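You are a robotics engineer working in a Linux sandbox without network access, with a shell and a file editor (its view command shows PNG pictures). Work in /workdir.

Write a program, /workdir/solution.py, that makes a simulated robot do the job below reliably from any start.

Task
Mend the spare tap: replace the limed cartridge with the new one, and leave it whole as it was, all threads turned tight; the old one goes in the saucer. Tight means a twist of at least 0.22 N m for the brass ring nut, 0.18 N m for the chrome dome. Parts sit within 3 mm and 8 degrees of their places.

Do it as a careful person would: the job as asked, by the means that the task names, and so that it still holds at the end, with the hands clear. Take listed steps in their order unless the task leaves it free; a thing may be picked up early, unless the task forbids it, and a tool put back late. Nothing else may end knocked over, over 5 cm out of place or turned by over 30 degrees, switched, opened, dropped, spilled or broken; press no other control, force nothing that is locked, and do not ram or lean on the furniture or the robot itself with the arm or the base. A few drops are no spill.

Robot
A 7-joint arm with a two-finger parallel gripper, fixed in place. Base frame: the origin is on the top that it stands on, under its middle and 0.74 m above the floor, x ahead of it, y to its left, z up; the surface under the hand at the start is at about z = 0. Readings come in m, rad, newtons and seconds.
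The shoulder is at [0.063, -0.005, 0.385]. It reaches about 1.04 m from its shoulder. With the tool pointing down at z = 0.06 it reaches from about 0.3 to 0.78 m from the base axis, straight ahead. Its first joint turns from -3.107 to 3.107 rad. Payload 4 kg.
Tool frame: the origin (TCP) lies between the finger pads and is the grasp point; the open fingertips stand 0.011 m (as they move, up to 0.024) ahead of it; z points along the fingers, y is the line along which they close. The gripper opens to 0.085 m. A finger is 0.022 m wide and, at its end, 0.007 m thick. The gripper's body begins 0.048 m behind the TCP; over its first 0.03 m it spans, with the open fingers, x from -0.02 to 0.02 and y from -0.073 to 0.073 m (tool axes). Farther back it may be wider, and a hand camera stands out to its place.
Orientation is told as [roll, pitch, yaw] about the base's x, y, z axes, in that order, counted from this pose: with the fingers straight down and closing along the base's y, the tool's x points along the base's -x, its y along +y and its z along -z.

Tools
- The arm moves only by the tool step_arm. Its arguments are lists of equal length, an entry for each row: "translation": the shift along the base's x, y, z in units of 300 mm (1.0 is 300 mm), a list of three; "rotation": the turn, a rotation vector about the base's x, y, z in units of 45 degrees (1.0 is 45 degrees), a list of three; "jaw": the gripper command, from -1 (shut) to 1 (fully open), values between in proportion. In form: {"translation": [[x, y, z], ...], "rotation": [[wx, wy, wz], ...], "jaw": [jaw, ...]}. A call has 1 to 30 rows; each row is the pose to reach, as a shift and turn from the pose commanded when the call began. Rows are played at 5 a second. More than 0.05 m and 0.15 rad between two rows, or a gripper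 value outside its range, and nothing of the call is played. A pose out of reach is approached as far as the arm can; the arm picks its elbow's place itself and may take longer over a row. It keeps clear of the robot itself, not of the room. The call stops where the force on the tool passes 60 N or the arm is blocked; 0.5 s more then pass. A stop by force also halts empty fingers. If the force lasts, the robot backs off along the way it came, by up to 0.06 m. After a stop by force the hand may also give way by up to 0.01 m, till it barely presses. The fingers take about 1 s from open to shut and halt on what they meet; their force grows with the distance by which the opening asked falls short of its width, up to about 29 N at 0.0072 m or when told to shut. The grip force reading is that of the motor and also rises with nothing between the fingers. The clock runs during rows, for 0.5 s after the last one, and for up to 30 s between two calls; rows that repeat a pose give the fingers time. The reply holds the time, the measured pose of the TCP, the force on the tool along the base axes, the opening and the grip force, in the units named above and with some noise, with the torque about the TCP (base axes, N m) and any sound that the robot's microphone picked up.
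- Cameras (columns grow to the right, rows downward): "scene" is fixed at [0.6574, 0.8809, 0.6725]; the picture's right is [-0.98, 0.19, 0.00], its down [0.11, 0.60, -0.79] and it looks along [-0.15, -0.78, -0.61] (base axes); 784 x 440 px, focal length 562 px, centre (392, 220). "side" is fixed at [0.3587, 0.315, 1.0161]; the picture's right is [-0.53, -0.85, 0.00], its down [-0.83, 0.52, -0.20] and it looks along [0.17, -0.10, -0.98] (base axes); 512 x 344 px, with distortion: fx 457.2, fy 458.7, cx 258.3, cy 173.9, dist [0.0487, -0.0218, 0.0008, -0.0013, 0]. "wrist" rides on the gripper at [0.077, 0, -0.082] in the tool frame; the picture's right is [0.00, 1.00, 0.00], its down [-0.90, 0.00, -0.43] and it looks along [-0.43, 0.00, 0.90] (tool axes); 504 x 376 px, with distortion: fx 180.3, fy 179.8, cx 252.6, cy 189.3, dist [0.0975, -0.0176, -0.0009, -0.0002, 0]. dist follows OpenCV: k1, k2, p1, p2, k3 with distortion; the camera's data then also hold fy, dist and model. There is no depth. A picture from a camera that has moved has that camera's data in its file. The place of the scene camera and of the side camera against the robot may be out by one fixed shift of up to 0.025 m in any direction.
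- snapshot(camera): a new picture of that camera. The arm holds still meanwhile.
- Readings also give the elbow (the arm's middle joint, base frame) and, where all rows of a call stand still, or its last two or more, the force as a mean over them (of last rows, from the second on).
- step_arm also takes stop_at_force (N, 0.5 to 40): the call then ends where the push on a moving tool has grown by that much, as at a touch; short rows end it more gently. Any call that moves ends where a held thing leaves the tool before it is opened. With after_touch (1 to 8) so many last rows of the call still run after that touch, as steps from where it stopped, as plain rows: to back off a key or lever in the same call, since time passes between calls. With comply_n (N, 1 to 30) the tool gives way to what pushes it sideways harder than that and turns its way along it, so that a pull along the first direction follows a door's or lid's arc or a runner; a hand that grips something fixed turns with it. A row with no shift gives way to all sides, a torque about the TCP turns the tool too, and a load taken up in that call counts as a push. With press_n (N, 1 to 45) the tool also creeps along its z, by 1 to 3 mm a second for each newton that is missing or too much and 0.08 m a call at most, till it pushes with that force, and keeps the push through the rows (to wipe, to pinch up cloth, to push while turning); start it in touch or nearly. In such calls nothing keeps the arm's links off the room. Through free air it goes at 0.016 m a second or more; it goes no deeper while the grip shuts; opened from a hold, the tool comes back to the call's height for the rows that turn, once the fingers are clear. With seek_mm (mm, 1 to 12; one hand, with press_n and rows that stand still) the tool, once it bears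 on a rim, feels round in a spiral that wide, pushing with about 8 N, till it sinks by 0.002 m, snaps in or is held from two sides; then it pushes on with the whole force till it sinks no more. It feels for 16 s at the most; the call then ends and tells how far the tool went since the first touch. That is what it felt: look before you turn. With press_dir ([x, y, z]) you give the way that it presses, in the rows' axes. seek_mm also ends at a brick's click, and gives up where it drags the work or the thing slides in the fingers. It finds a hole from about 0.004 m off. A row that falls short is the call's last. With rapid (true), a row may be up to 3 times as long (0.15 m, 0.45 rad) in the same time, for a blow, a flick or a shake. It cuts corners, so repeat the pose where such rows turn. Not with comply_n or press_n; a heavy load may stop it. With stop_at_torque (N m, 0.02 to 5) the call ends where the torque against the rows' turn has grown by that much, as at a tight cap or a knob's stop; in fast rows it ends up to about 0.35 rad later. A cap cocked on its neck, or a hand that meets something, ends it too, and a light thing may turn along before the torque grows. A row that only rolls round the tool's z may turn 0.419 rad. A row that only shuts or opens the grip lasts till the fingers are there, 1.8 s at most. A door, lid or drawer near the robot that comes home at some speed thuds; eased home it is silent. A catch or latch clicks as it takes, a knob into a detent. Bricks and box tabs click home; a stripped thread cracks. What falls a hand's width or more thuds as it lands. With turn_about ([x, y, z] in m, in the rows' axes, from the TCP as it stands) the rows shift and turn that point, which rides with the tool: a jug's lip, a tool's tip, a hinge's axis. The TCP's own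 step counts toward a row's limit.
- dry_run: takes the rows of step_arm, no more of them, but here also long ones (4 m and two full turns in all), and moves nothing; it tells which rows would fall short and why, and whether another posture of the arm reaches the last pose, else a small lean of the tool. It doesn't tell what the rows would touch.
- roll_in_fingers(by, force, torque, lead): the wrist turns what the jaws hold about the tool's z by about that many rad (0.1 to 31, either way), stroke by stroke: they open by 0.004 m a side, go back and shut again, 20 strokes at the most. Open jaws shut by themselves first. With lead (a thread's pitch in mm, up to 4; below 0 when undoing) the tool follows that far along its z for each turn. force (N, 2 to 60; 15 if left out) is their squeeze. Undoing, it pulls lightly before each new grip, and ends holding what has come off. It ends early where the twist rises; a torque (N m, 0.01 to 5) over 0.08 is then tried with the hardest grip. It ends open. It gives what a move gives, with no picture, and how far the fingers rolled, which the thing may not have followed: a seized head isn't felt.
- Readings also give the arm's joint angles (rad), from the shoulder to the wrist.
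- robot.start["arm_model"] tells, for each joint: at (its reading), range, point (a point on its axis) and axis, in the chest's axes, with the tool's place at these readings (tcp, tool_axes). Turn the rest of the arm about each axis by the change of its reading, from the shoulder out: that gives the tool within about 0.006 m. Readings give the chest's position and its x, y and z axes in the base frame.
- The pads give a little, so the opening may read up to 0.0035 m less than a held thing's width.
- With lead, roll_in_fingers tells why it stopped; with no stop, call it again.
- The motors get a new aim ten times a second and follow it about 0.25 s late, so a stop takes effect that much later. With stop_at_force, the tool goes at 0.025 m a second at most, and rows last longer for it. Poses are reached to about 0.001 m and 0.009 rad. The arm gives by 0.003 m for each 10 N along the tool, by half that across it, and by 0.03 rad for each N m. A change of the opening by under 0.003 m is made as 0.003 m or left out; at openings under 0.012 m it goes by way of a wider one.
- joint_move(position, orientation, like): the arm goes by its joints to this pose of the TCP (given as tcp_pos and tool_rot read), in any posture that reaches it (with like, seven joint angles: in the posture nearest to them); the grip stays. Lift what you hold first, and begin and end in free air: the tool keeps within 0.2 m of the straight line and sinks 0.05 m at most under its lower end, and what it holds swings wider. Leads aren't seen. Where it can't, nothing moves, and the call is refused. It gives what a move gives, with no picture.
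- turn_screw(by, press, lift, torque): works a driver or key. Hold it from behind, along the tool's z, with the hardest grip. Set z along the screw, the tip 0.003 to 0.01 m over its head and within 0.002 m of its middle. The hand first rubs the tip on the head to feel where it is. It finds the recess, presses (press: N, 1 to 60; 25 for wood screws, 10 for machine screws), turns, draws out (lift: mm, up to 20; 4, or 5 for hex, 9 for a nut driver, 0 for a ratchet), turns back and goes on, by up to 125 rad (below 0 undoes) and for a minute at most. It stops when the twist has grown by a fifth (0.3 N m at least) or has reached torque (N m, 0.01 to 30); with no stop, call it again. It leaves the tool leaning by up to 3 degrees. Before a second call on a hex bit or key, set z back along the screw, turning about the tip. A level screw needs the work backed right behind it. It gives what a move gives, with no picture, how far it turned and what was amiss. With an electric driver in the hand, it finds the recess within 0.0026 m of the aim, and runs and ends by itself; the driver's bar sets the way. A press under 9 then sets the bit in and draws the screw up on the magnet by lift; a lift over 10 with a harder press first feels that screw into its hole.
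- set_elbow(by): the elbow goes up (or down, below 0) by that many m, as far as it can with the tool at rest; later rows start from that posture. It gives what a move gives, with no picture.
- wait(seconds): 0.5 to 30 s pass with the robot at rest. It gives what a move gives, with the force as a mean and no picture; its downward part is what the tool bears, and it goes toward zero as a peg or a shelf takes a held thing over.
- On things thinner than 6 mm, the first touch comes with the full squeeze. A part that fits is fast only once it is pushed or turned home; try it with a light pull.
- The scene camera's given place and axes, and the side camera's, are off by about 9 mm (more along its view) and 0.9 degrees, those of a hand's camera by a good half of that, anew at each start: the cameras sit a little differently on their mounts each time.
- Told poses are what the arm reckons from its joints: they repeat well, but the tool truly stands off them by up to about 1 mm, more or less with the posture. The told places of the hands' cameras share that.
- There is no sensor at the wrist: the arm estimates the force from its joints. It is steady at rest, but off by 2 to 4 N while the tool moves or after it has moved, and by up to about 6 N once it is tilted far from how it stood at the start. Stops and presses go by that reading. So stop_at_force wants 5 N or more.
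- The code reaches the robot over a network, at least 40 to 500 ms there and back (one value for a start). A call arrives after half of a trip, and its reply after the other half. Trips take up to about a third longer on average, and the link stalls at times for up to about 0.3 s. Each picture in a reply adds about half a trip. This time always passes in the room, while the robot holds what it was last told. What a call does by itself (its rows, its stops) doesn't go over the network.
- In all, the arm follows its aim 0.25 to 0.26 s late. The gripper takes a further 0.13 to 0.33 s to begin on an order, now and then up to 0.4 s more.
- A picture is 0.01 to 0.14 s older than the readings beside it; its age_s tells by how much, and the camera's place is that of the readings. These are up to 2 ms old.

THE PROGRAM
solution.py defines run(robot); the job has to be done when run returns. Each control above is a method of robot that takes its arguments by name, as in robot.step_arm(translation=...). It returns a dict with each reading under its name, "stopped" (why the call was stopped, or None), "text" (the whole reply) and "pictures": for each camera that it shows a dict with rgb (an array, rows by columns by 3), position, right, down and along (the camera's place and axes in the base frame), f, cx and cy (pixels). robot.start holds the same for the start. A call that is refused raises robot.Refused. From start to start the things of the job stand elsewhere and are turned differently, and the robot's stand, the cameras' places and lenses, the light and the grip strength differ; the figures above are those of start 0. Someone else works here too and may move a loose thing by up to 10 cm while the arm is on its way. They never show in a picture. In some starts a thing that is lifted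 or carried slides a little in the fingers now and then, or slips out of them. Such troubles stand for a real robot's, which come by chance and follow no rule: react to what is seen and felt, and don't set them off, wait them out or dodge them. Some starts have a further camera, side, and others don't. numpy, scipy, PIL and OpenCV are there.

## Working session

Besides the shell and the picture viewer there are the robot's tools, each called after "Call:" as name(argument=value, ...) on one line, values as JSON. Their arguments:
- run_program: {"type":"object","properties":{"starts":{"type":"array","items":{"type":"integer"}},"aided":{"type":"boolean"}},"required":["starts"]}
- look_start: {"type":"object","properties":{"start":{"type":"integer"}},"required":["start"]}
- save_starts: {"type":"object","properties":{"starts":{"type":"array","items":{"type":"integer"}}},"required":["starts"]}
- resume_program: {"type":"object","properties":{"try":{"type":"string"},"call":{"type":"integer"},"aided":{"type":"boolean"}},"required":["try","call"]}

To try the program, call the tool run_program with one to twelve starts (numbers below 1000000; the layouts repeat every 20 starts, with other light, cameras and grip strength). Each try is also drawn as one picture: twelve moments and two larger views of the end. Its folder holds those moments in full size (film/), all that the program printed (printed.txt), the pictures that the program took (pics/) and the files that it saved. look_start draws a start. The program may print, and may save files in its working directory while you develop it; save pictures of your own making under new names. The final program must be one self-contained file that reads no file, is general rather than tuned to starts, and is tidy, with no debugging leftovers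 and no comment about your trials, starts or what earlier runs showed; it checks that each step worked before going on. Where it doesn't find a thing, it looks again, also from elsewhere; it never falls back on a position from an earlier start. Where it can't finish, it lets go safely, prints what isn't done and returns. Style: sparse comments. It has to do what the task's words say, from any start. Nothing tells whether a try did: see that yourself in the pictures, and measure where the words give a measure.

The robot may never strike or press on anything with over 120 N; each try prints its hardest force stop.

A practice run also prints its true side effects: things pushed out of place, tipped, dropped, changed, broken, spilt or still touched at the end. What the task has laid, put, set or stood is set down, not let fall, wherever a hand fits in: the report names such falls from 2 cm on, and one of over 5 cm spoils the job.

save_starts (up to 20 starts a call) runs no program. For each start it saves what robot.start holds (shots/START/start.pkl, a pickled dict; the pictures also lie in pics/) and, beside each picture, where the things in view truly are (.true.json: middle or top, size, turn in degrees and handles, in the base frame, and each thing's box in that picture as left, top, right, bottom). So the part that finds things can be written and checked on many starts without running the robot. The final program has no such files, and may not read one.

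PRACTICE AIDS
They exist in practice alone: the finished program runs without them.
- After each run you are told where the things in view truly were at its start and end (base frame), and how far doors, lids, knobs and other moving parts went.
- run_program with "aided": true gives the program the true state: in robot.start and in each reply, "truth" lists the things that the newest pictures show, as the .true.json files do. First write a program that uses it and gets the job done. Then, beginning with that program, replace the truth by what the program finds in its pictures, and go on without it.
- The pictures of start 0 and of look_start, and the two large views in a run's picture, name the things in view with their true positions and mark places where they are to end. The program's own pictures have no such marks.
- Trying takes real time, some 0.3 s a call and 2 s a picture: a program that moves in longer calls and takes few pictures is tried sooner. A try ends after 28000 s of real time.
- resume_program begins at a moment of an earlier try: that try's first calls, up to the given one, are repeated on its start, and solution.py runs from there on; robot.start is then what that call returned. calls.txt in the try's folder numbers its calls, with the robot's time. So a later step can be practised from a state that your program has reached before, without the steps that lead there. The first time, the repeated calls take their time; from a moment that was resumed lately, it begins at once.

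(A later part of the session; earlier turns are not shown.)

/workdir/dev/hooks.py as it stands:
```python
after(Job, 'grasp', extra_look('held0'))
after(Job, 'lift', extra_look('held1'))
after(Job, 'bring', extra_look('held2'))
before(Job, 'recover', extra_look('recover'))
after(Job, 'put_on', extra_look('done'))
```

```bash
cd /workdir; ls; ls dev dev/src; wc -l dev/src/*; cat dev/build.sh; cat dev/src/a_geo.py dev/src/b_shape.py dev/src/c_view.py
```

```text
__pycache__
dev
pics
runs
shots
solution.py
start0
dev:
aided1.py
build.sh
debug.py
events.py
exp1.py
exp2.py
exp3.py
exp4.py
exp5.py
geo.py
hooks.py
lib.py
lib0.py
lib1.py
mont.py
src
t_hold.py
t_lever.py
t_shapes.py

dev/src:
a_geo.py
b_shape.py
c_view.py
d_find.py
e_fit.py
f_arm.py
g_bench.py
h_eyes.py
i_job.py
   91 dev/src/a_geo.py
  100 dev/src/b_shape.py
   58 dev/src/c_view.py
   94 dev/src/d_find.py
   91 dev/src/e_fit.py
  128 dev/src/f_arm.py
   72 dev/src/g_bench.py
  160 dev/src/h_eyes.py
  194 dev/src/i_job.py
  988 total
#!/bin/sh
cd /workdir
if [ "$1" = clean ]; then cat dev/src/*.py > solution.py; else cat dev/src/*.py dev/debug.py dev/hooks.py > solution.py; fi
python3 -m py_compile solution.py && wc -l solution.py
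"""Swap the cartridge of the spare tap: lever, dome and nut come off, and go back on tight."""
import itertools

import cv2
import numpy as np
from scipy.optimize import least_squares
from scipy.spatial.transform import Rotation

PI = np.pi
SHOULDER = np.array([.063, 0., .385])
CAMERA_IN_TOOL = np.array([.077, 0., -.082])
CAMERA_AXES = Rotation.from_matrix([[0, -.903, -.43], [1, 0, 0], [0, -.43, .903]]).as_matrix()
HAND_ROW = 222
WRIST_TO_TCP, WRIST_RANGE, WIDE_OPEN = .31, 3.2, .085
TRAVEL, LOOKOUT = .235, .43
READING_AXES = np.diag([-1., 1., -1.])
POINTING_DOWN = np.diag([1., -1., -1.])


def up(z):
    return np.array([0., 0., z])


def way(angle):
    return np.stack([np.cos(angle), np.sin(angle), 0. * angle], -1)


def flat(p, z=0.):
    return np.array([p[0], p[1], z])


def wrap(angle):
    return (angle + PI) % (2 * PI) - PI


def norm(v):
    return np.linalg.norm(v, axis=-1)


def bearing(v):
    return np.arctan2(v[..., 1], v[..., 0])


def azimuth(p):
    return bearing(p - SHOULDER)


def turned(rotvec):
    return Rotation.from_rotvec(rotvec).as_matrix()


def yawed(angle):
    return turned(up(angle))


def attitude(heading, lean=0.):
    """Tool axes with the camera towards heading and the fingers leaning that way."""
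    return yawed(heading) @ turned([0., -lean, 0.]) @ POINTING_DOWN


def lattice(*axes):
    return np.stack(np.meshgrid(*axes, indexing='ij'), -1).reshape(-1, len(axes))


def steps(half, step):
    n = int(round(half / step))
    return np.arange(-n, n + 1) * step


class Pose:
    """Place of a thing's foot and its axes; x points the way of the spout when it is built in."""

    def __init__(self, p, axes=0.):
        self.p = np.array(p, float)
        self.axes = yawed(axes) if np.ndim(axes) == 0 else axes

    def __call__(self, points):
        return np.asarray(points) @ self.axes.T + self.p

    def local(self, points):
        return (np.asarray(points) - self.p) @ self.axes

    @property
    def yaw(self):
        return bearing(self.axes[:, 0])

    @property
    def tilt(self):
        return np.arccos(np.clip(self.axes[2, 2], -1, 1))


class Lathe:
    """A turned solid, from its section: (radius, height) in mm and whether that corner shows as a line."""

    def __init__(self, *corners):
        section = np.array(corners)[:, :2] / 1000
        ahead = np.roll(section, -1, 0) - section
        normals = np.stack([ahead[:, 1], -ahead[:, 0]], 1) / norm(ahead)[:, None]
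        angles = np.arange(48) * PI / 24

        def spin(pair, offset=0.):
            return pair[0] * way(angles + offset) + up(pair[1])

        rows = []
        for i, corner in enumerate(section):
            if corner[0] > 0:
                rows.append((spin(corner), way(angles + PI / 2), spin(normals[i - 1]), spin(normals[i]), corners[i][2]))
            count = int(np.ceil(norm(ahead[i]) / .003)) if normals[i, 0] > .3 else 0
            for k in range(count):
                rows.append((spin(corner + ahead[i] * (k + .5) / count), spin(ahead[i] / norm(ahead[i])),
                             spin(normals[i], -PI / 48), spin(normals[i], PI / 48), 0))
        self.edges = [np.concatenate([np.broadcast_to(row[k], (48, 3)) for row in rows]) for k in range(5)]
        mask = cv2.fillPoly(np.zeros((900, 400), np.uint8), [np.round(section * 4000).astype(np.int32)], 1)
        self.mask = cv2.erode(mask, np.ones((5, 5), np.uint8)) > 0

    def holds(self, points):
        row = np.clip(points[..., 2] * 4000, 0, 899).astype(int)
        column = np.clip(norm(points[..., :2]) * 4000, 0, 399).astype(int)
        return self.mask[row, column] & (points[..., 2] > .0005)


class Bar:
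    """A box, from its middle and half sizes in mm; its x end is raised by the angle rise."""

    def __init__(self, middle, half, rise=0., pitch=.003):
        self.pose = Pose(np.array(middle) / 1000, turned([0., -rise, 0.]))
        self.half = np.array(half) / 1000
        rows = []
        for i, a, b in itertools.product(range(3), (-1, 1), (-1, 1)):
            along, first, second = (self.pose.axes[:, (i + k) % 3] for k in range(3))
            middle = self.pose.p + a * first * self.half[(i + 1) % 3] + b * second * self.half[(i + 2) % 3]
            count = max(1, int(2 * self.half[i] / pitch))
            for k in range(count):
                point = middle + along * self.half[i] * ((2 * k + 1) / count - 1)
                rows.append((point, along, a * first, b * second, np.ones(3)))
        self.edges = list(np.array(rows).transpose(1, 0, 2))

    def holds(self, points):
        return (abs(self.pose.local(points)) < self.half - .0005).all(-1)


class Shape:
    def __init__(self, *solids):
        self.solids = solids
        self.points, self.tangents, self.left, self.right, sharp = (
            np.concatenate([solid.edges[k] for solid in solids]) for k in range(5))
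        self.sharp = sharp[:, 0] > 0
        self.middle = up((self.points[:, 2].min() + self.points[:, 2].max()) / 2)

    def outline(self, eye):
        """Points and directions of the edges that show from the place eye (in the shape's frame)."""
        sight = eye - self.points
        sight /= norm(sight)[:, None]
        left, right = (sight * self.left).sum(1) > 0, (sight * self.right).sum(1) > 0
        shown = np.flatnonzero((left != right) | (self.sharp & left))
        path = self.points[shown, None] + sight[shown, None] * np.arange(0, .06, .001)[:, None]
        shown = shown[~np.any([solid.holds(path).any(1) for solid in self.solids], 0)]
        return self.points[shown], self.tangents[shown]


class Part:
    """seat: height of its foot in the tap; grip: height of the TCP over its foot; pitch: of its thread."""

    def __init__(self, name, shape, radius, height, seat, grip, width, pitch=0.):
        self.name, self.shape, self.radius, self.height = name, shape, radius, height
        self.seat, self.grip, self.width, self.pitch = seat, grip, width, pitch
        self.pose, self.in_tap = None, name != 'new cartridge'


def cartridge_shape():
    body = Lathe((0, 0, 0), (17.3, 0, 1), (17.3, 34, 1), (12, 34, 0), (12, 48, 1), (0, 48, 0))
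    return Shape(body, Bar((0, 0, 57), (4.4, 4.4, 9)), Bar((-18.5, 0, 21), (2, 2.5, 9)))


def make_parts():
    lever = Shape(Lathe((0, 0, 0), (21, 0, 1), (20.5, 24, 1), (0, 25, 0)), Bar((55, 0, 24), (38.5, 7.5, 3), .13))
    dome = Shape(Lathe((24.5, 0, 1), (26.5, 0, 1), (26.5, 24, 0), (25.5, 29.5, 1), (15.3, 38, 1), (15.3, 37, 0),
                       (24.5, 27, 0)))
    nut = Shape(Lathe((21, 0, 1), (23.5, 0, 1), (23.2, 19.5, 1), (12.7, 19.5, 1), (12.7, 17, 0), (21, 17, 0)))
    return (Part('lever', lever, .021, .032, .157, .024, .042),
            Part('dome', dome, .0265, .038, .118, .027, .053, .0015),
            Part('nut', nut, .024, .0195, .124, .0235, .0475, .0015),
            Part('old cartridge', cartridge_shape(), .0175, .066, .106, .074, .009),
            Part('new cartridge', cartridge_shape(), .0175, .066, .106, .074, .009))


BOARD = Shape(Bar((20, 0, 46.5), (95, 65, 1), pitch=.005))
COLLAR = Shape(Lathe((18, 106, 0), (26, 106, 0), (26, 118, 1), (21, 118, 0), (21, 134, 1), (18, 134, 1)))
SAUCER = Shape(Lathe((0, 0, 0), (40, 0, 0), (61, 22, 1), (40, 5, 0), (0, 5, 0)))


class View:
    """One picture with its camera model; colours count only in the first rows, above the fingers."""

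    def __init__(self, picture, shift=np.zeros(3), mount=np.zeros(6), rows=HAND_ROW):
        self.rgb = picture['rgb'].astype(np.float32)
        self.log = np.log(self.rgb + 12)
        self.log[rows:] = np.nan
        self.told = Pose(np.array(picture['position']) - shift, Rotation.from_matrix(
            np.array([picture['right'], picture['down'], picture['along']], float).T).as_matrix())
        self.focal = np.array([picture['f'], picture.get('fy') or picture['f']])
        self.centre = np.array([picture['cx'], picture['cy']]) - .5
        self.dist = np.zeros(5) if picture.get('dist') is None else np.array(picture['dist'])
        self.tensor = None
        self.remount(mount)

    def remount(self, mount):
        self.camera = Pose(self.told(mount[:3]), self.told.axes @ turned(mount[3:6]))

    def tool(self):
        axes = self.told.axes @ CAMERA_AXES.T
        return Pose(self.told.p - axes @ CAMERA_IN_TOOL, axes)

    def pixel(self, points):
        q = self.camera.local(points)
        depth = np.maximum(q[..., 2], 1e-6)
        x, y = q[..., 0] / depth, q[..., 1] / depth
        k1, k2, p1, p2, k3 = self.dist
        r = np.minimum(x * x + y * y, 3.5)
        gain = 1 + r * (k1 + r * (k2 + r * k3))
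        bent = [x * gain + 2 * p1 * x * y + p2 * (r + 2 * x * x), y * gain + p1 * (r + 2 * y * y) + 2 * p2 * x * y]
        return np.clip(np.stack(bent, -1) * self.focal + self.centre, -9000, 9000)

    @staticmethod
    def sample(image, pixels, outside=0.):
        return cv2.remap(image, pixels.astype(np.float32), None, cv2.INTER_LINEAR, borderValue=(outside,) * 4)

    def plan(self, middle, half, step):
        """Log colours on a level square about middle (rows along x), NaN where nothing shows."""
        offsets = steps(half, step)
        points = middle + lattice(offsets, offsets, [0.]).reshape(len(offsets), -1, 3)
        return self.sample(self.log, self.pixel(points), np.nan), points

    def contrast(self, points, tangents):
        """How well the picture shows an edge at each point, running the way of its tangent."""
        if self.tensor is None:
            fine = cv2.GaussianBlur(cv2.resize(self.rgb, None, fx=2, fy=2, interpolation=cv2.INTER_CUBIC), (0, 0), 1.4)
            level = cv2.GaussianBlur(fine.mean(2), (0, 0), 12)[..., None] + 15
            gx, gy = (cv2.Sobel(fine, -1, *order, scale=.25) / level for order in ((1, 0), (0, 1)))
            self.tensor = np.stack([(gx * gx).mean(2), (gx * gy).mean(2), (gy * gy).mean(2)], -1)
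        pixels = self.pixel(points)
        run = self.pixel(points + .001 * tangents) - pixels
        x, y = np.moveaxis(run / (norm(run)[..., None] + 1e-9), -1, 0)
        xx, xy, yy = np.moveaxis(self.sample(self.tensor, 2 * pixels + .5), -1, 0)
        along = np.clip(x * x * xx + 2 * x * y * xy + y * y * yy, 0, None)
        across = np.clip(xx + yy - along, 0, None)
        return np.log1p(np.clip(np.sqrt(across) - np.sqrt(along), 0, None) / .04)
```

```bash
cd /workdir; cat dev/src/d_find.py dev/src/e_fit.py
```

```text
BOARD_BACK, BOARD_FRONT, BOARD_SIDE, BOARD_TOP = .075, .115, .065, .0475
MARK_HEIGHT = .025


def redness(log):
    return log[..., 0] - 2 * log[..., 1] + log[..., 2]


def blueness(log):
    return log[..., 2] - log[..., 0]


def warmth(log):
    return log[..., 0] - log[..., 2]


def mean_over(field, kernel, least=.6):
    """Mean of a field under a sliding mask; NaN where too little of it was seen."""
    seen = np.isfinite(field)
    kernel = kernel.astype(np.float32) / kernel.sum()
    total, share = (cv2.filter2D(image.astype(np.float32), -1, kernel, borderType=cv2.BORDER_CONSTANT)
                    for image in (np.where(seen, field, 0), seen))
    return np.where(share > least, total / np.maximum(share, 1e-3), np.nan)


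def mask_grid(half, step):
    return np.meshgrid(steps(half, step), steps(half, step), indexing='ij')


def peaks(score, points, spacing, count):
    score = np.nan_to_num(score, nan=-9.)
    found = []
    for _ in range(count):
        index = np.unravel_index(score.argmax(), score.shape)
        found.append((float(score[index]), points[index], index))
        score = np.where(norm(points - points[index]) < spacing, -9., score)
    return found


def spot_score(field, inner, outer, step):
    """How far a disc stands out from the ring round it, counted on its two weakest sides."""
    x, y = mask_grid(1.5 * outer, step)
    radius, sector = np.hypot(x, y), np.floor(np.arctan2(y, x) * 3 / PI) % 6
    ring = [mean_over(field, (radius > outer) & (radius < 1.5 * outer) & (sector == k)) for k in range(6)]
    ring = np.sort(np.nan_to_num(ring, nan=9.), 0)
    return mean_over(field, radius <= inner) - ring[4]


def in_reach(points):
    return abs(norm((points - SHOULDER)[..., :2]) - .58) < .42


def find_saucer(view, middle, half):
    log, points = view.plan(flat(middle, .014), half, .005)
    score = spot_score(redness(log), .05, .068, .005)
    return peaks(np.where(in_reach(points), score, np.nan), points, .1, 1)[0][:2]


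def find_blue(view, middle, half, count=1):
    log, points = view.plan(flat(middle, .025), half, .004)
    blue = blueness(log)
    score = spot_score(blue, .012, .04, .004)
    score = np.minimum(score, 2 * mean_over(blue, np.hypot(*mask_grid(.012, .004)) <= .012))
    return [found[:2] for found in peaks(np.where(in_reach(points), score, np.nan), points, .05, count)]


def find_board(view, middle, half, count=1):
    """Dark oblongs of the board's size on wood, as (score, pose of the tap), best first."""
    step = .005
    log, points = view.plan(flat(middle, BOARD_TOP), half, step)
    light, warm = log[..., 0] * .5 + log[..., 1] * .5, warmth(log)
    long = (BOARD_BACK + BOARD_FRONT) / 2
    x, y = mask_grid(.14, step)
    yaws, scores = np.arange(24) * PI / 24, []
    for yaw in yaws:
        u, v = x * np.cos(yaw) + y * np.sin(yaw), y * np.cos(yaw) - x * np.sin(yaw)
        sides = []
        for beyond, span in ((u - long, abs(v) < BOARD_SIDE), (-u - long, abs(v) < BOARD_SIDE),
                             (v - BOARD_SIDE, abs(u) < long), (-v - BOARD_SIDE, abs(u) < long)):
            outside, inside = span & (abs(beyond - .011) < .009), span & (abs(beyond + .011) < .009)
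            sides.append(np.minimum(mean_over(light, outside) - mean_over(light, inside), .5)
                         + np.minimum(mean_over(warm, outside) - mean_over(warm, inside), .4))
        scores.append(np.min(sides, 0) / 2 + np.mean(sides, 0) / 2)
    scores = np.nan_to_num(scores, nan=-9.)
    found = []
    for score, centre, index in peaks(np.where(in_reach(points), scores.max(0), np.nan), points, .08, count):
        yaw = yaws[scores[:, index[0], index[1]].argmax()]
        ends = [centre + up(.06) + np.outer(np.linspace(.1, .16, 13) - .02, way(yaw + turn)) for turn in (0, PI)]
        grey = [np.nanmean(warmth(view.sample(view.log, view.pixel(end)[None], np.nan))) for end in ends]
        yaw += PI * (grey[1] < grey[0])
        found.append((score, Pose(flat(centre) - (BOARD_FRONT - long) * way(yaw), yaw)))
    return found


def shift(direction):
    return np.r_[direction, 0., 0., 0.]


def spin(axis):
    return np.r_[0., 0., 0., axis]


LEVEL = [shift([1, 0, 0]), shift([0, 1, 0])]
TURNING = [spin([0, 0, 1])]


def match(views, shape, pose, twists, pivot):
    """Edge scores of a shape at a pose moved by each of the twists about the pivot."""
    turns = Rotation.from_rotvec(twists[:, 3:]).as_matrix().transpose(0, 2, 1)
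    total = 0.
    for view in views:
        points, tangents = shape.outline(pose.local(view.camera.p))
        points, tangents = pose(points), tangents @ pose.axes.T
        moved = (points - pivot) @ turns + (pivot + twists[:, None, :3])
        total = total + view.contrast(moved, tangents @ turns).mean(1)
    return total / len(views)


def fit(views, shape, pose, freedoms, ranges, pivot=np.zeros(3)):
    """Search a grid of (half, step) along each freedom, then close in. Gives the score and the pose."""
    freedoms = np.array(freedoms, float)
    offsets = lattice(*[steps(*one) for one in ranges])
    near = lattice(*[[0., -1., 1.]] * len(ranges)) * [step for _, step in ranges]
    for scale in (0, .7, .5, .5, .25, .12, .06):
        twists = (near * scale if scale else offsets) @ freedoms
        centre = pose(pivot)
        scores = np.concatenate([match(views, shape, pose, twists[k:k + 4000], centre)
                                 for k in range(0, len(twists), 4000)])
        best = twists[scores.argmax()]
        pose = Pose(centre + turned(best[3:]) @ (pose.p - centre) + best[:3], turned(best[3:]) @ pose.axes)
    return float(scores.max()), pose


def find_mark(view, middle, half=.02):
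    """The lever's red and blue mark near middle, as (score, its middle, the yaw of the lever)."""
    step = .0004
    log, points = view.plan(middle, half + .012, step)
    warm = warmth(log)
    warm = np.nan_to_num(warm, nan=0.)
    smooth = cv2.GaussianBlur(warm, (0, 0), .0012 / step)

    def seen_at(offset):
        return cv2.warpAffine(smooth, np.array([[1, 0, -offset[1] / step], [0, 1, -offset[0] / step]]),
                              smooth.shape, borderMode=cv2.BORDER_REPLICATE)

    ring = np.array([seen_at(.011 * way(angle)) for angle in np.arange(8) * PI / 4])
    high, low = ring.max(0), ring.min(0)
    score = np.max([np.minimum(seen_at(.003 * way(angle)) - high, low - seen_at(-.003 * way(angle)))
                    for angle in np.arange(24) * PI / 12], 0)
    score, centre, _ = peaks(np.where(norm(points - middle) < half, score, np.nan), points, 1., 1)[0]
    distance = norm(points - centre)
    warm = warm - np.median(warm[abs(distance - .0105) < .0015])
    spots = []
    for sign in (1, -1):
        weight = sign * warm * (distance < .009)
        weight = np.clip(weight - .4 * weight.max(), 0, None) + 1e-12
        spots.append((weight[..., None] * points).sum((0, 1)) / weight.sum())
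    return score, (spots[0] + spots[1]) / 2, bearing(spots[0] - spots[1]) + PI / 2


def find_key(view, pose):
    """The quarter turn of a cartridge's pose that puts its key where the white rib shows."""
    patch = lattice([-.0196, -.0188], [-.001, 0., .001], [.03])
    poses = [Pose(pose.p, pose.axes @ yawed(k * PI / 2)) for k in range(4)]
    return max(poses, key=lambda one: view.sample(view.log, view.pixel(one(patch))[None])[..., 1:].mean())


def calibrate(views, marks):
    """How the hand camera sits on its mount, from one mark seen in several views.

    Gives the mount, the place under the mark and each view's error in pixels.
    """
    pixels = [view.pixel(mark) for view, mark in zip(views, marks)]
    guess = np.median(marks, 0)

    def errors(x):
        for view in views:
            view.remount(x[:6])
        seen = [view.pixel([x[6], x[7], guess[2]]) - pixel for view, pixel in zip(views, pixels)]
        return np.r_[np.ravel(seen) / .3, x[:3] / .012, x[3:6] / .015]

    x = least_squares(errors, np.r_[np.zeros(6), guess[:2]], x_scale=.001, loss='soft_l1').x
    return x[:6], flat(x[6:]), .3 * norm(errors(x)[:-6].reshape(-1, 2))
```

```bash
cd /workdir; cat dev/src/f_arm.py dev/src/g_bench.py
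```

```text
class Trouble(Exception):
    """A step did not work."""


def within_reach(p, heading, lean=0.):
    wrist = p - WRIST_TO_TCP * attitude(heading, lean)[:, 2]
    return .28 < norm(wrist - SHOULDER) < .71


class Arm:
    """Moves the tool by place, heading and lean, and keeps the last readings."""

    def __init__(self, robot):
        self.robot = robot
        self.opening, self.lean = WIDE_OPEN, 0.
        self.mount, self.camera_shifts = np.zeros(6), []
        self.read(robot.start)

    def read(self, reply):
        self.reply = reply
        axes = Rotation.from_euler('xyz', reply['tool_rot']).as_matrix() @ READING_AXES
        self.tool = self.aim = Pose(reply['tcp_pos'], axes)
        self.gap = reply['finger_gap']

    @property
    def height(self):
        return self.tool.p[2]

    @property
    def heading(self):
        return bearing(self.aim.axes[:, 1]) + PI / 2

    @property
    def wrist(self):
        """The heading counted from the arm's own direction, with the turns that the last joint has made."""
        joint = self.reply['joint angles'][6]
        return joint + wrap(self.heading - azimuth(self.aim.p) - joint)

    def straighten(self):
        """Take the elbow-up posture, in which the wrist turns equally far both ways."""
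        p, heading = self.aim.p, azimuth(self.aim.p)
        orientation = Rotation.from_matrix(attitude(heading) @ READING_AXES).as_euler('xyz')
        try:
            self.read(self.robot.joint_move(position=p.tolist(), orientation=orientation.tolist(),
                                            like=[float(heading), .4, 0., 1.4, 0., 1.3, 0.]))
        except self.robot.Refused:
            print('keeping the present posture')

    def play(self, rows, **stops):
        """Gives False where the call was cut short."""
        turns = [Rotation.from_matrix(row.axes @ self.aim.axes.T).as_rotvec() for row in rows]
        self.read(self.robot.step_arm(
            translation=[((row.p - self.aim.p) / .3).tolist() for row in rows],
            rotation=[(turn / (PI / 4)).tolist() for turn in turns],
            jaw=[float(2 * self.opening / WIDE_OPEN - 1)] * len(rows), **stops))
        for sign in ('left the tool', 'out of reach', 'passed its limit', 'blocked'):
            if sign in self.reply['text']:
                raise Trouble(f'the move was stopped ({sign})')
        if self.reply['stopped']:
            return False
        self.aim = rows[-1]
        return True

    def go(self, p=None, heading=None, lean=None, turn=0., step=.04, swing=.13, rest=1, **stops):
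        start, facing, leaning = self.aim.p, self.heading, self.lean
        p = start if p is None else p
        self.lean = leaning if lean is None else lean
        if heading is not None:
            turn = wrap(heading - facing)
            wrist = self.wrist + turn - wrap(azimuth(p) - azimuth(start))
            turn -= 2 * PI * np.sign(wrist) * (abs(wrist) > WRIST_RANGE)
        count = int(max(norm(p - start) / step, np.hypot(turn, self.lean - leaning) / swing)) + 1
        rows = [Pose(start + share * (p - start),
                     attitude(facing + share * turn, leaning + share * (self.lean - leaning)))
                for share in np.r_[np.arange(1, count + 1) / count, np.ones(rest)]]
        calls = int(max(len(rows) / 28, abs(turn) / 2.5)) + 1
        return all(self.play(list(some), **stops) for some in np.array_split(rows, calls))

    def roll(self, turn):
        self.go()
        self.go(turn=turn, swing=.36)

    def centre_over(self, p, tip=np.zeros(3)):
        """Take out the last millimetre, till the point tip of the tool stands over p."""
        for _ in range(3):
            error = flat(p - self.tool(tip))
            if norm(error) < .0004:
                break
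            self.go(self.aim.p + error)

    def rise(self, z, slowly=0.):
        if slowly:
            self.go(self.aim.p + up(slowly), step=.0015, rest=0)
        if z > self.aim.p[2] + .001:
            self.go(flat(self.aim.p, z))

    def travel(self, p, heading, lean=0.):
        """Go over everything that stands on the table, then down to p."""
        near = norm(flat(p - self.aim.p)) < .09 and abs(wrap(heading - self.heading)) < .5
        z = max(self.aim.p[2] if near else TRAVEL, p[2])
        self.rise(z)
        self.go(flat(p, z), heading, lean)
        if p[2] < z - .0001:
            self.go(p)

    def lower(self, z, force=6.):
        """Go down to z or to a touch, and tell the height; a touch counts once it is felt twice."""
        goal = flat(self.aim.p, z)
        for _ in range(4):
            before = self.height
            if self.go(goal, stop_at_force=force) or before - self.height < .001:
                break
        return self.height

    def set_fingers(self, opening):
        self.opening = min(opening, WIDE_OPEN)
        self.play([self.aim] * 3)

    def roll_in_fingers(self, **how):
        self.read(self.robot.roll_in_fingers(**how))
        self.opening = min(self.gap, WIDE_OPEN)

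    def look(self, rows=HAND_ROW):
        picture = self.robot.snapshot(camera='wrist')['pictures']['wrist']
        self.camera_shifts.append(View(picture).tool().p - self.tool.p)
        return View(picture, np.median(self.camera_shifts, 0), self.mount, rows)


HAND = np.array([[.077, 0, -.082, .035], [0, .055, -.06, .025], [0, -.055, -.06, .025],
                 [0, .04, -.005, .018], [0, -.04, -.005, .018]])
TAP_POSTS = np.array([[0, .03, .19], [.05, .02, .19], [.085, .02, .19], [.12, .02, .135], [.155, .02, .135],
                      [-.015, .088, .05], [.055, .088, .05]])
HANDLE_POSTS = np.array([[.04, .01, .03], [.065, .01, .03], [.088, .01, .032]])
SAUCER_POSTS = np.array([[0, .062, .022]])


class Bench:
    """What stands where: the tap, the saucer, the parts, and the bare wood round them."""
    CELL = .005
    HALF = .5

    def __init__(self, views, tap, saucer, parts):
        self.tap, self.saucer, self.parts = tap, saucer, parts
        self.middle = tap.p
        plans = [view.plan(self.middle, self.HALF, self.CELL) for view in views]
        points = plans[0][1]
        warm = np.nan_to_num([mean_over(warmth(log), np.ones((3, 3))) for log, _ in plans], nan=-1.).max(0)
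        wood = warm > .6 * np.median(warm[abs(norm(points - tap.p) - .2) < .06].clip(.2))
        for centre, radius, _ in self.posts():
            wood |= norm(points - centre) < radius + .02
        wood = cv2.morphologyEx(wood.astype(np.uint8), cv2.MORPH_CLOSE, np.ones((3, 3), np.uint8))
        self.bare = cv2.distanceTransform(wood, cv2.DIST_L2, 5) * self.CELL

    def posts(self, without=None):
        """The known things as upright cylinders: (middle, radius, height)."""
        things = [(self.tap, TAP_POSTS), (self.saucer, SAUCER_POSTS)]
        for part in self.parts:
            if part.pose and part is not without:
                things.append((part.pose, [[0, part.radius, part.pose.p[2] + part.height]]))
                if part.name == 'lever':
                    things.append((part.pose, HANDLE_POSTS))
        return [(flat(pose([x, 0, 0])), radius, height) for pose, posts in things for x, radius, height in posts]

    def bare_at(self, points):
        cells = np.round((points - self.middle + self.HALF)[..., :2] / self.CELL).astype(int)
        cells = cells.clip(0, len(self.bare) - 1)
        return self.bare[cells[..., 0], cells[..., 1]]

    def room(self, points, without=None):
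        """How far each point is from the nearest thing; whatever isn't wood counts as a wall."""
        room = self.bare_at(points)
        for centre, radius, height in self.posts(without):
            beside = norm((points - centre)[..., :2]) - radius
            room = np.minimum(room, np.hypot(beside.clip(0), (points[..., 2] - height).clip(0)))
        return room

    def ease(self, p, heading, lean=0., without=None):
        """Higher for a tool pose that leaves the hand more room and turns the wrist less."""
        wrist = abs(wrap(heading - azimuth(p)))
        room = self.room(Pose(p, attitude(heading, lean))(HAND[:, :3]), without) - HAND[:, 3]
        return (room.clip(None, .03).mean() + min(room.min(), .03) - .002 * wrist - (wrist > 2.8)
                - (not within_reach(p, heading, lean)) - (not within_reach(flat(p, TRAVEL), heading, lean)))

    def parking(self, part):
        """A free place near the tap, with the heading from which the hand serves it best."""
        points = self.tap.p + lattice(steps(.4, .01), steps(.4, .01), [0.])
        score = self.room(points, part).clip(None, .085) - .05 * norm(points - self.tap.p)
        score[abs(norm((points - SHOULDER)[:, :2]) - .49) > .15] = np.nan
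        options = []
        for merit, p, _ in peaks(score, points, .025, 12):
            for heading in azimuth(p) + steps(2.4, .4):
                handle = self.room(p + np.outer(HANDLE_POSTS[:, 0], way(heading)), part).min()
                options.append((merit + self.ease(p + up(part.grip), heading, without=part)
                                + min(handle, .07) * (part.name == 'lever'), p, heading))
        _, p, heading = max(options, key=lambda option: option[0])
        if self.room(p, part) < .045:
            raise Trouble(f'there is no room for the {part.name}')
        return p, heading
```

```bash
cd /workdir; cat dev/src/h_eyes.py dev/src/i_job.py
```

```text
def best(found):
    return max(found, key=lambda one: one[0])


def lookout(p, z=LOOKOUT):
    """The place nearest to p from which the hand can look down with any heading."""
    return flat(SHOULDER, z) + np.clip(norm(flat(p - SHOULDER)), .33, .56) * way(azimuth(p))


class Eyes:
    """Finds the things with the hand camera and keeps the bench up to date."""

    def __init__(self, arm, parts):
        self.arm, self.parts = arm, parts
        self.bench = self.board = self.tap_on_board = None

    def look_round(self, p, z=LOOKOUT):
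        p = lookout(p, z)
        for turn in (0., 2.1, -2.1):
            self.arm.travel(p, azimuth(p) + turn)
            yield self.arm.look()

    def sweep(self, p, z):
        """Pictures from over a place, then from ever more places round the tap."""
        yield from self.look_round(p, z)
        for offset in way(np.arange(6) * PI / 3) * .2:
            if self.bench.bare_at(lookout(self.bench.tap.p + offset)) > .03:
                yield from self.look_round(self.bench.tap.p + offset, max(z, .32))

    def look_down_on(self, p, heading, z):
        self.arm.travel(flat(p, z) - .07 * way(heading), heading)
        return self.arm.look()

    def likely_places(self):
        """Where to look for the tap: between saucer and cartridge as the fixed cameras show them, then elsewhere."""
        views = [View(picture, rows=len(picture['rgb']))
                 for name, picture in self.arm.robot.start['pictures'].items() if name != 'wrist']
        saucer = best(find_saucer(view, SHOULDER, 1.) for view in views)
        cartridge = best(find_blue(view, SHOULDER, 1.)[0] for view in views)
        places = [p for (score, p), least in ((saucer, .3), (cartridge, .62)) if score > least]
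        return [np.mean(places, 0)] * (len(places) == 2) + places + [self.arm.aim.p]

    @staticmethod
    def board_in(views, middle, half):
        guesses = sorted((found for view in views for found in find_board(view, middle, half, 2)), key=lambda one: -one[0])
        return best(fit(views, BOARD, pose, LEVEL + TURNING, [(.021, .003), (.021, .003), (.12, .03)])
                    for _, pose in guesses[:4])

    def survey(self):
        self.arm.rise(LOOKOUT)
        for place in self.likely_places():
            self.arm.go(lookout(place))
            self.arm.straighten()
            views = list(self.look_round(place))
            score, board = self.board_in(views, self.arm.aim.p, .45)
            if score < .3:
                continue
            if norm(flat(board.p - self.arm.aim.p)) > .15:
                views += self.look_round(board.p)
            tap = self.calibrate_on(board)
            if tap:
                break
        else:
            raise Trouble('the tap was not found')
        for view in views:
            view.remount(self.arm.mount)
        saucer = best(find_saucer(view, tap.p, .55) for view in views)
        cartridge = best(find_blue(view, tap.p, .45)[0] for view in views)
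        self.parts[-1].pose = Pose(flat(cartridge[1]))
        self.bench = Bench(views, tap, Pose(flat(saucer[1])), self.parts)
        _, self.board = self.fit_board(tap)
        self.bench.tap = Pose(tap.p, self.board.yaw)
        self.tap_on_board = self.board.local(tap.p)

    def calibrate_on(self, tap):
        """Watch the lever's mark from all round: that gives the camera's true mount and the axis of the tap."""
        height = self.parts[0].seat + MARK_HEIGHT
        mark, facing = flat(tap.p, height), azimuth(tap.p)
        views, marks = [], []
        for turn, back, z in ((0, .04, .31), (0, .07, .235), (0, 0, .22), (2.1, 0, .22), (2.1, .07, .235),
                              (-2.1, .04, .29), (-2.1, .07, .235), (-2.1, 0, .22)):
            self.arm.travel(flat(mark, z) - back * way(facing + turn), facing + turn)
            view = self.arm.look(rows=HAND_ROW + 40)
            score, middle, _ = find_mark(view, mark)
            if score > .02:
                views.append(view)
                marks.append(middle)
                mark = np.mean(marks, 0)
            elif len(marks) == 0 and z < .3:
                return None
        mount, axis, errors = calibrate(views, marks)
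        if (errors < .7).sum() < 6:
            return None
        self.arm.mount = mount
        return Pose(axis, tap.yaw)

    def fit_board(self, guess):
        view = self.look_down_on(guess.p, azimuth(guess.p), TRAVEL + .005)
        return fit([view], BOARD, guess, LEVEL + TURNING, [(.012, .002), (.012, .002), (.08, .02)])

    def find_tap(self):
        """Follow the tap by its board, which is always seen from the same side."""
        guess = self.board
        for _ in range(4):
            score, board = self.fit_board(guess)
            if score > .6 and norm(board.p - guess.p) < .004:
                self.board = board
                self.bench.tap = Pose(board(self.tap_on_board), board.yaw)
                return self.bench.tap
            guess = board if score > .6 else self.board_in(list(self.look_round(guess.p)), guess.p, .25)[1]
        raise Trouble('the tap was not found again')

    def find_saucer(self):
        for view in self.sweep(self.bench.saucer.p, .3):
            score, p = find_saucer(view, self.bench.saucer.p, .3)
            if score > .3:
                self.bench.saucer = fit([view], SAUCER, Pose(flat(p)), LEVEL, [(.012, .002)] * 2)[1]
                return self.bench.saucer
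        raise Trouble('the saucer was not found')

    def best_heading(self, part, p, headings):
        """The heading with most room for the hand, both to look down on a part and to take it."""
        return max(headings, key=lambda heading: (
            self.bench.ease(flat(p, p[2] + part.grip), heading, without=part)
            + self.bench.ease(flat(p, p[2] + part.height + .04) - .07 * way(heading), heading, without=part)))

    def inspect(self, part, guess):
        """Look closely at a part that should stand upright at the guess."""
        for _ in range(3):
            headings = guess.yaw + steps(.4, .2) if part.name == 'lever' else azimuth(guess.p) + steps(2.6, .2)
            view = self.look_down_on(guess.p, self.best_heading(part, guess.p, headings), guess.p[2] + part.height + .04)
            ranges = [(.018, .0015)] * 2
            if part.pitch:
                score, pose = fit([view], part.shape, guess, LEVEL, ranges)
            else:
                ranges.append((.15, .03) if part.name == 'lever' else (PI / 4, .1))
                score, pose = fit([view], part.shape, guess, LEVEL + TURNING, ranges)
                pose = pose if part.name == 'lever' else find_key(view, pose)
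            if score < .5:
                return False
            if norm(pose.p - guess.p) < .008:
                part.pose = pose
                return True
            guess = pose
        return False

    def spot(self, view, part):
        if 'cartridge' in part.name:
            return [Pose(flat(p)) for score, p in find_blue(view, part.pose.p, .3, 2) if score > .5]
        return [fit([view], part.shape, part.pose, LEVEL, [(.13, .002)] * 2)[1]]

    def find(self, part):
        if self.inspect(part, part.pose):
            return
        for view in self.sweep(part.pose.p, .26):
            if any(self.inspect(part, guess) for guess in self.spot(view, part)):
                return
        raise Trouble(f'the {part.name} was not found')


class Job:
    def __init__(self, robot):
        self.arm = Arm(robot)
        self.lever, self.dome, self.nut, self.old, self.new = self.parts = make_parts()
        self.eyes = Eyes(self.arm, self.parts)
        self.held = self.foot = self.twist = None

    @property
    def bench(self):
        return self.eyes.bench

    def grasp(self, part, heading, lean=0.):
        arm = self.arm
        p = part.pose.p + up(part.grip)
        if lean:
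            p += up(.024 * np.cos(lean) + .011 * np.sin(lean) - .024)
            p -= max(.024 * np.sin(lean) - .011 * np.cos(lean), 0) * way(heading)
        arm.opening = min(part.width + .025, WIDE_OPEN)
        arm.travel(p + up(.038), heading, lean)
        arm.centre_over(p)
        if arm.lower(p[2]) > p[2] + .003:
            raise Trouble(f'the fingers met something over the {part.name}')
        arm.centre_over(p)
        tool = arm.tool
        arm.set_fingers(0.)
        if abs(arm.gap - part.width) > .0025:
            raise Trouble(f'the fingers did not close on the {part.name}')
        self.held, self.foot = part, tool.local(part.pose.p) * [1, 0, 1]
        self.twist = wrap(heading - part.pose.yaw)

    def lift(self):
        part = self.held
        self.arm.rise(TRAVEL, slowly=.009)
        part.in_tap = False
        self.check_hold()

    def check_hold(self):
        if abs(self.arm.gap - self.held.width) > .0025:
            raise Trouble(f'the {self.held.name} has left the fingers')

    def release(self):
        part, arm = self.held, self.arm
        part.pose = Pose(flat(arm.tool(self.foot)), arm.heading - self.twist)
        self.held = None
        arm.set_fingers(part.width + .025)
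        arm.rise(arm.height + .04, slowly=.003)

    def bring(self, p, heading, above):
        """Hold the foot of the part that high over p; gives the height of the tool with the foot at p."""
        arm = self.arm
        goal = p - attitude(heading, arm.lean) @ self.foot
        arm.travel(goal + up(above), heading, arm.lean)
        arm.centre_over(p, self.foot)
        self.check_hold()
        return goal[2]

    def set_down(self, p, heading):
        z = self.bring(p, heading, .03)
        self.arm.lower(z - .008)
        self.release()

    def park(self):
        part = self.held
        p, heading = self.bench.parking(part)
        self.set_down(p, heading)
        self.eyes.find(part)

    def holds_fast(self):
        """Try the held part with a light pull."""
        arm = self.arm
        start = arm.tool.p
        arm.go(flat(arm.aim.p, start[2] + .004), step=.0015, rest=2)
        fast = arm.height - start[2] < .002
        if fast:
            arm.go(flat(arm.aim.p, start[2]))
        return fast

    def unscrew(self, part):
        arm = self.arm
        for _ in range(8):
            arm.set_fingers(part.width + .018)
            arm.roll(-2.6 - arm.wrist)
            arm.centre_over(self.bench.tap.p)
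            arm.set_fingers(0.)
            arm.go(flat(arm.aim.p, arm.height + .0015))
            arm.roll(5.2)
            self.check_hold()
            arm.go(flat(arm.aim.p, arm.height))
            if not self.holds_fast():
                return
        raise Trouble(f'the {part.name} does not come off')

    def heading_at_tap(self, headings, part, lean=0.):
        return max(headings, key=lambda heading: self.bench.ease(
            self.bench.tap.p + up(part.seat + part.grip), heading, lean, part))

    def take(self, part, lean=0.):
        """Get a part into the hand, from the tap or from wherever it stands."""
        if part.in_tap:
            tap = self.eyes.find_tap()
            part.pose = Pose(tap.p + up(part.seat), tap.yaw)
        else:
            self.eyes.find(part)
        tap, pose = self.bench.tap, part.pose
        if part is self.lever:
            twists = steps(.4, .2)
        else:
            twists = steps(PI, .2) if part.pitch else np.arange(4) * PI / 2
        twist = max(twists, key=lambda twist: (
            self.bench.ease(pose.p + up(part.grip), pose.yaw + twist, lean, part)
            - .02 * abs(twist) * (part is self.lever)
            - (abs(wrap(tap.yaw + twist - azimuth(tap.p))) > 2.8 and not part.pitch)))
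        self.grasp(part, pose.yaw + twist, lean)
        if part.in_tap and part.pitch:
            self.unscrew(part)
        self.lift()

    def take_off(self, part):
        self.take(part)
        self.park()

    def discard(self, part):
        saucer = self.eyes.find_saucer().p
        heading = azimuth(saucer)
        leans = [lean for lean in (0., .3, .55, .8, 1.)
                 if all(within_reach(saucer + up(z), heading, lean) for z in (.07, TRAVEL))]
        self.take(part, (leans + [1.])[0])
        self.set_down(saucer + up(.005), heading)

    def insert(self, part):
        arm, tap = self.arm, self.eyes.find_tap()
        heading = self.heading_at_tap(steps(PI, .2), part) if part.pitch else tap.yaw + self.twist
        ring = [radius * way(heading + angle) for radius in (.0016, .003) for angle in np.arange(6) * PI / 3]
        turns = [0.] if part.pitch else [0., .05, -.05]
        for offset in [np.zeros(3)] + ring:
            for turn in turns:
                z = self.bring(tap.p + offset + up(part.seat), heading + turn, .04)
                if arm.lower(z - .001) < z + .008:
                    return z
                arm.rise(z + .04, slowly=.004)
        raise Trouble(f'the {part.name} does not go on')

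    def tighten(self, part):
        arm = self.arm
        for _ in range(4):
            arm.roll_in_fingers(by=25, force=30, lead=part.pitch * 1000, torque=.3)
            if arm.reply['stopped']:
                break
        arm.set_fingers(part.width + .018)
        arm.roll(1. - arm.wrist)
        arm.centre_over(self.bench.tap.p)
        arm.set_fingers(0.)
        arm.go(turn=-.35, swing=.02, stop_at_torque=.5)

    def put_on(self, part):
        self.take(part)
        z = self.insert(part)
        if part.pitch:
            self.tighten(part)
        if part is self.lever:
            self.arm.go(flat(self.arm.aim.p, z - .008), stop_at_force=20)
        self.release()
        part.pose, part.in_tap = None, True

    def recover(self):
        if self.held and abs(self.arm.gap - self.held.width) < .004:
            self.lift()
            self.park()
        self.held = None
        self.arm.set_fingers(self.arm.gap + .025)
        self.arm.rise(TRAVEL, slowly=.003)

    def run(self):
        plan = [('find the tap', self.eyes.survey, ())]
        plan += [(f'take off the {part.name}', self.take_off, (part,)) for part in (self.lever, self.dome, self.nut)]
        plan += [('put the old cartridge in the saucer', self.discard, (self.old,))]
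        plan += [(f'fit the {part.name}', self.put_on, (part,)) for part in (self.new, self.nut, self.dome, self.lever)]
        for index, (name, step, arguments) in enumerate(plan):
            for attempt in range(3):
                try:
                    step(*arguments)
                    break
                except Trouble as trouble:
                    print(f'{name}: {trouble}')
                    self.recover()
            else:
                print('Not done:', '; '.join(name for name, _, _ in plan[index:]))
                return
        self.arm.rise(.33)
        print('Done.')


def run(robot):
    Job(robot).run()
```

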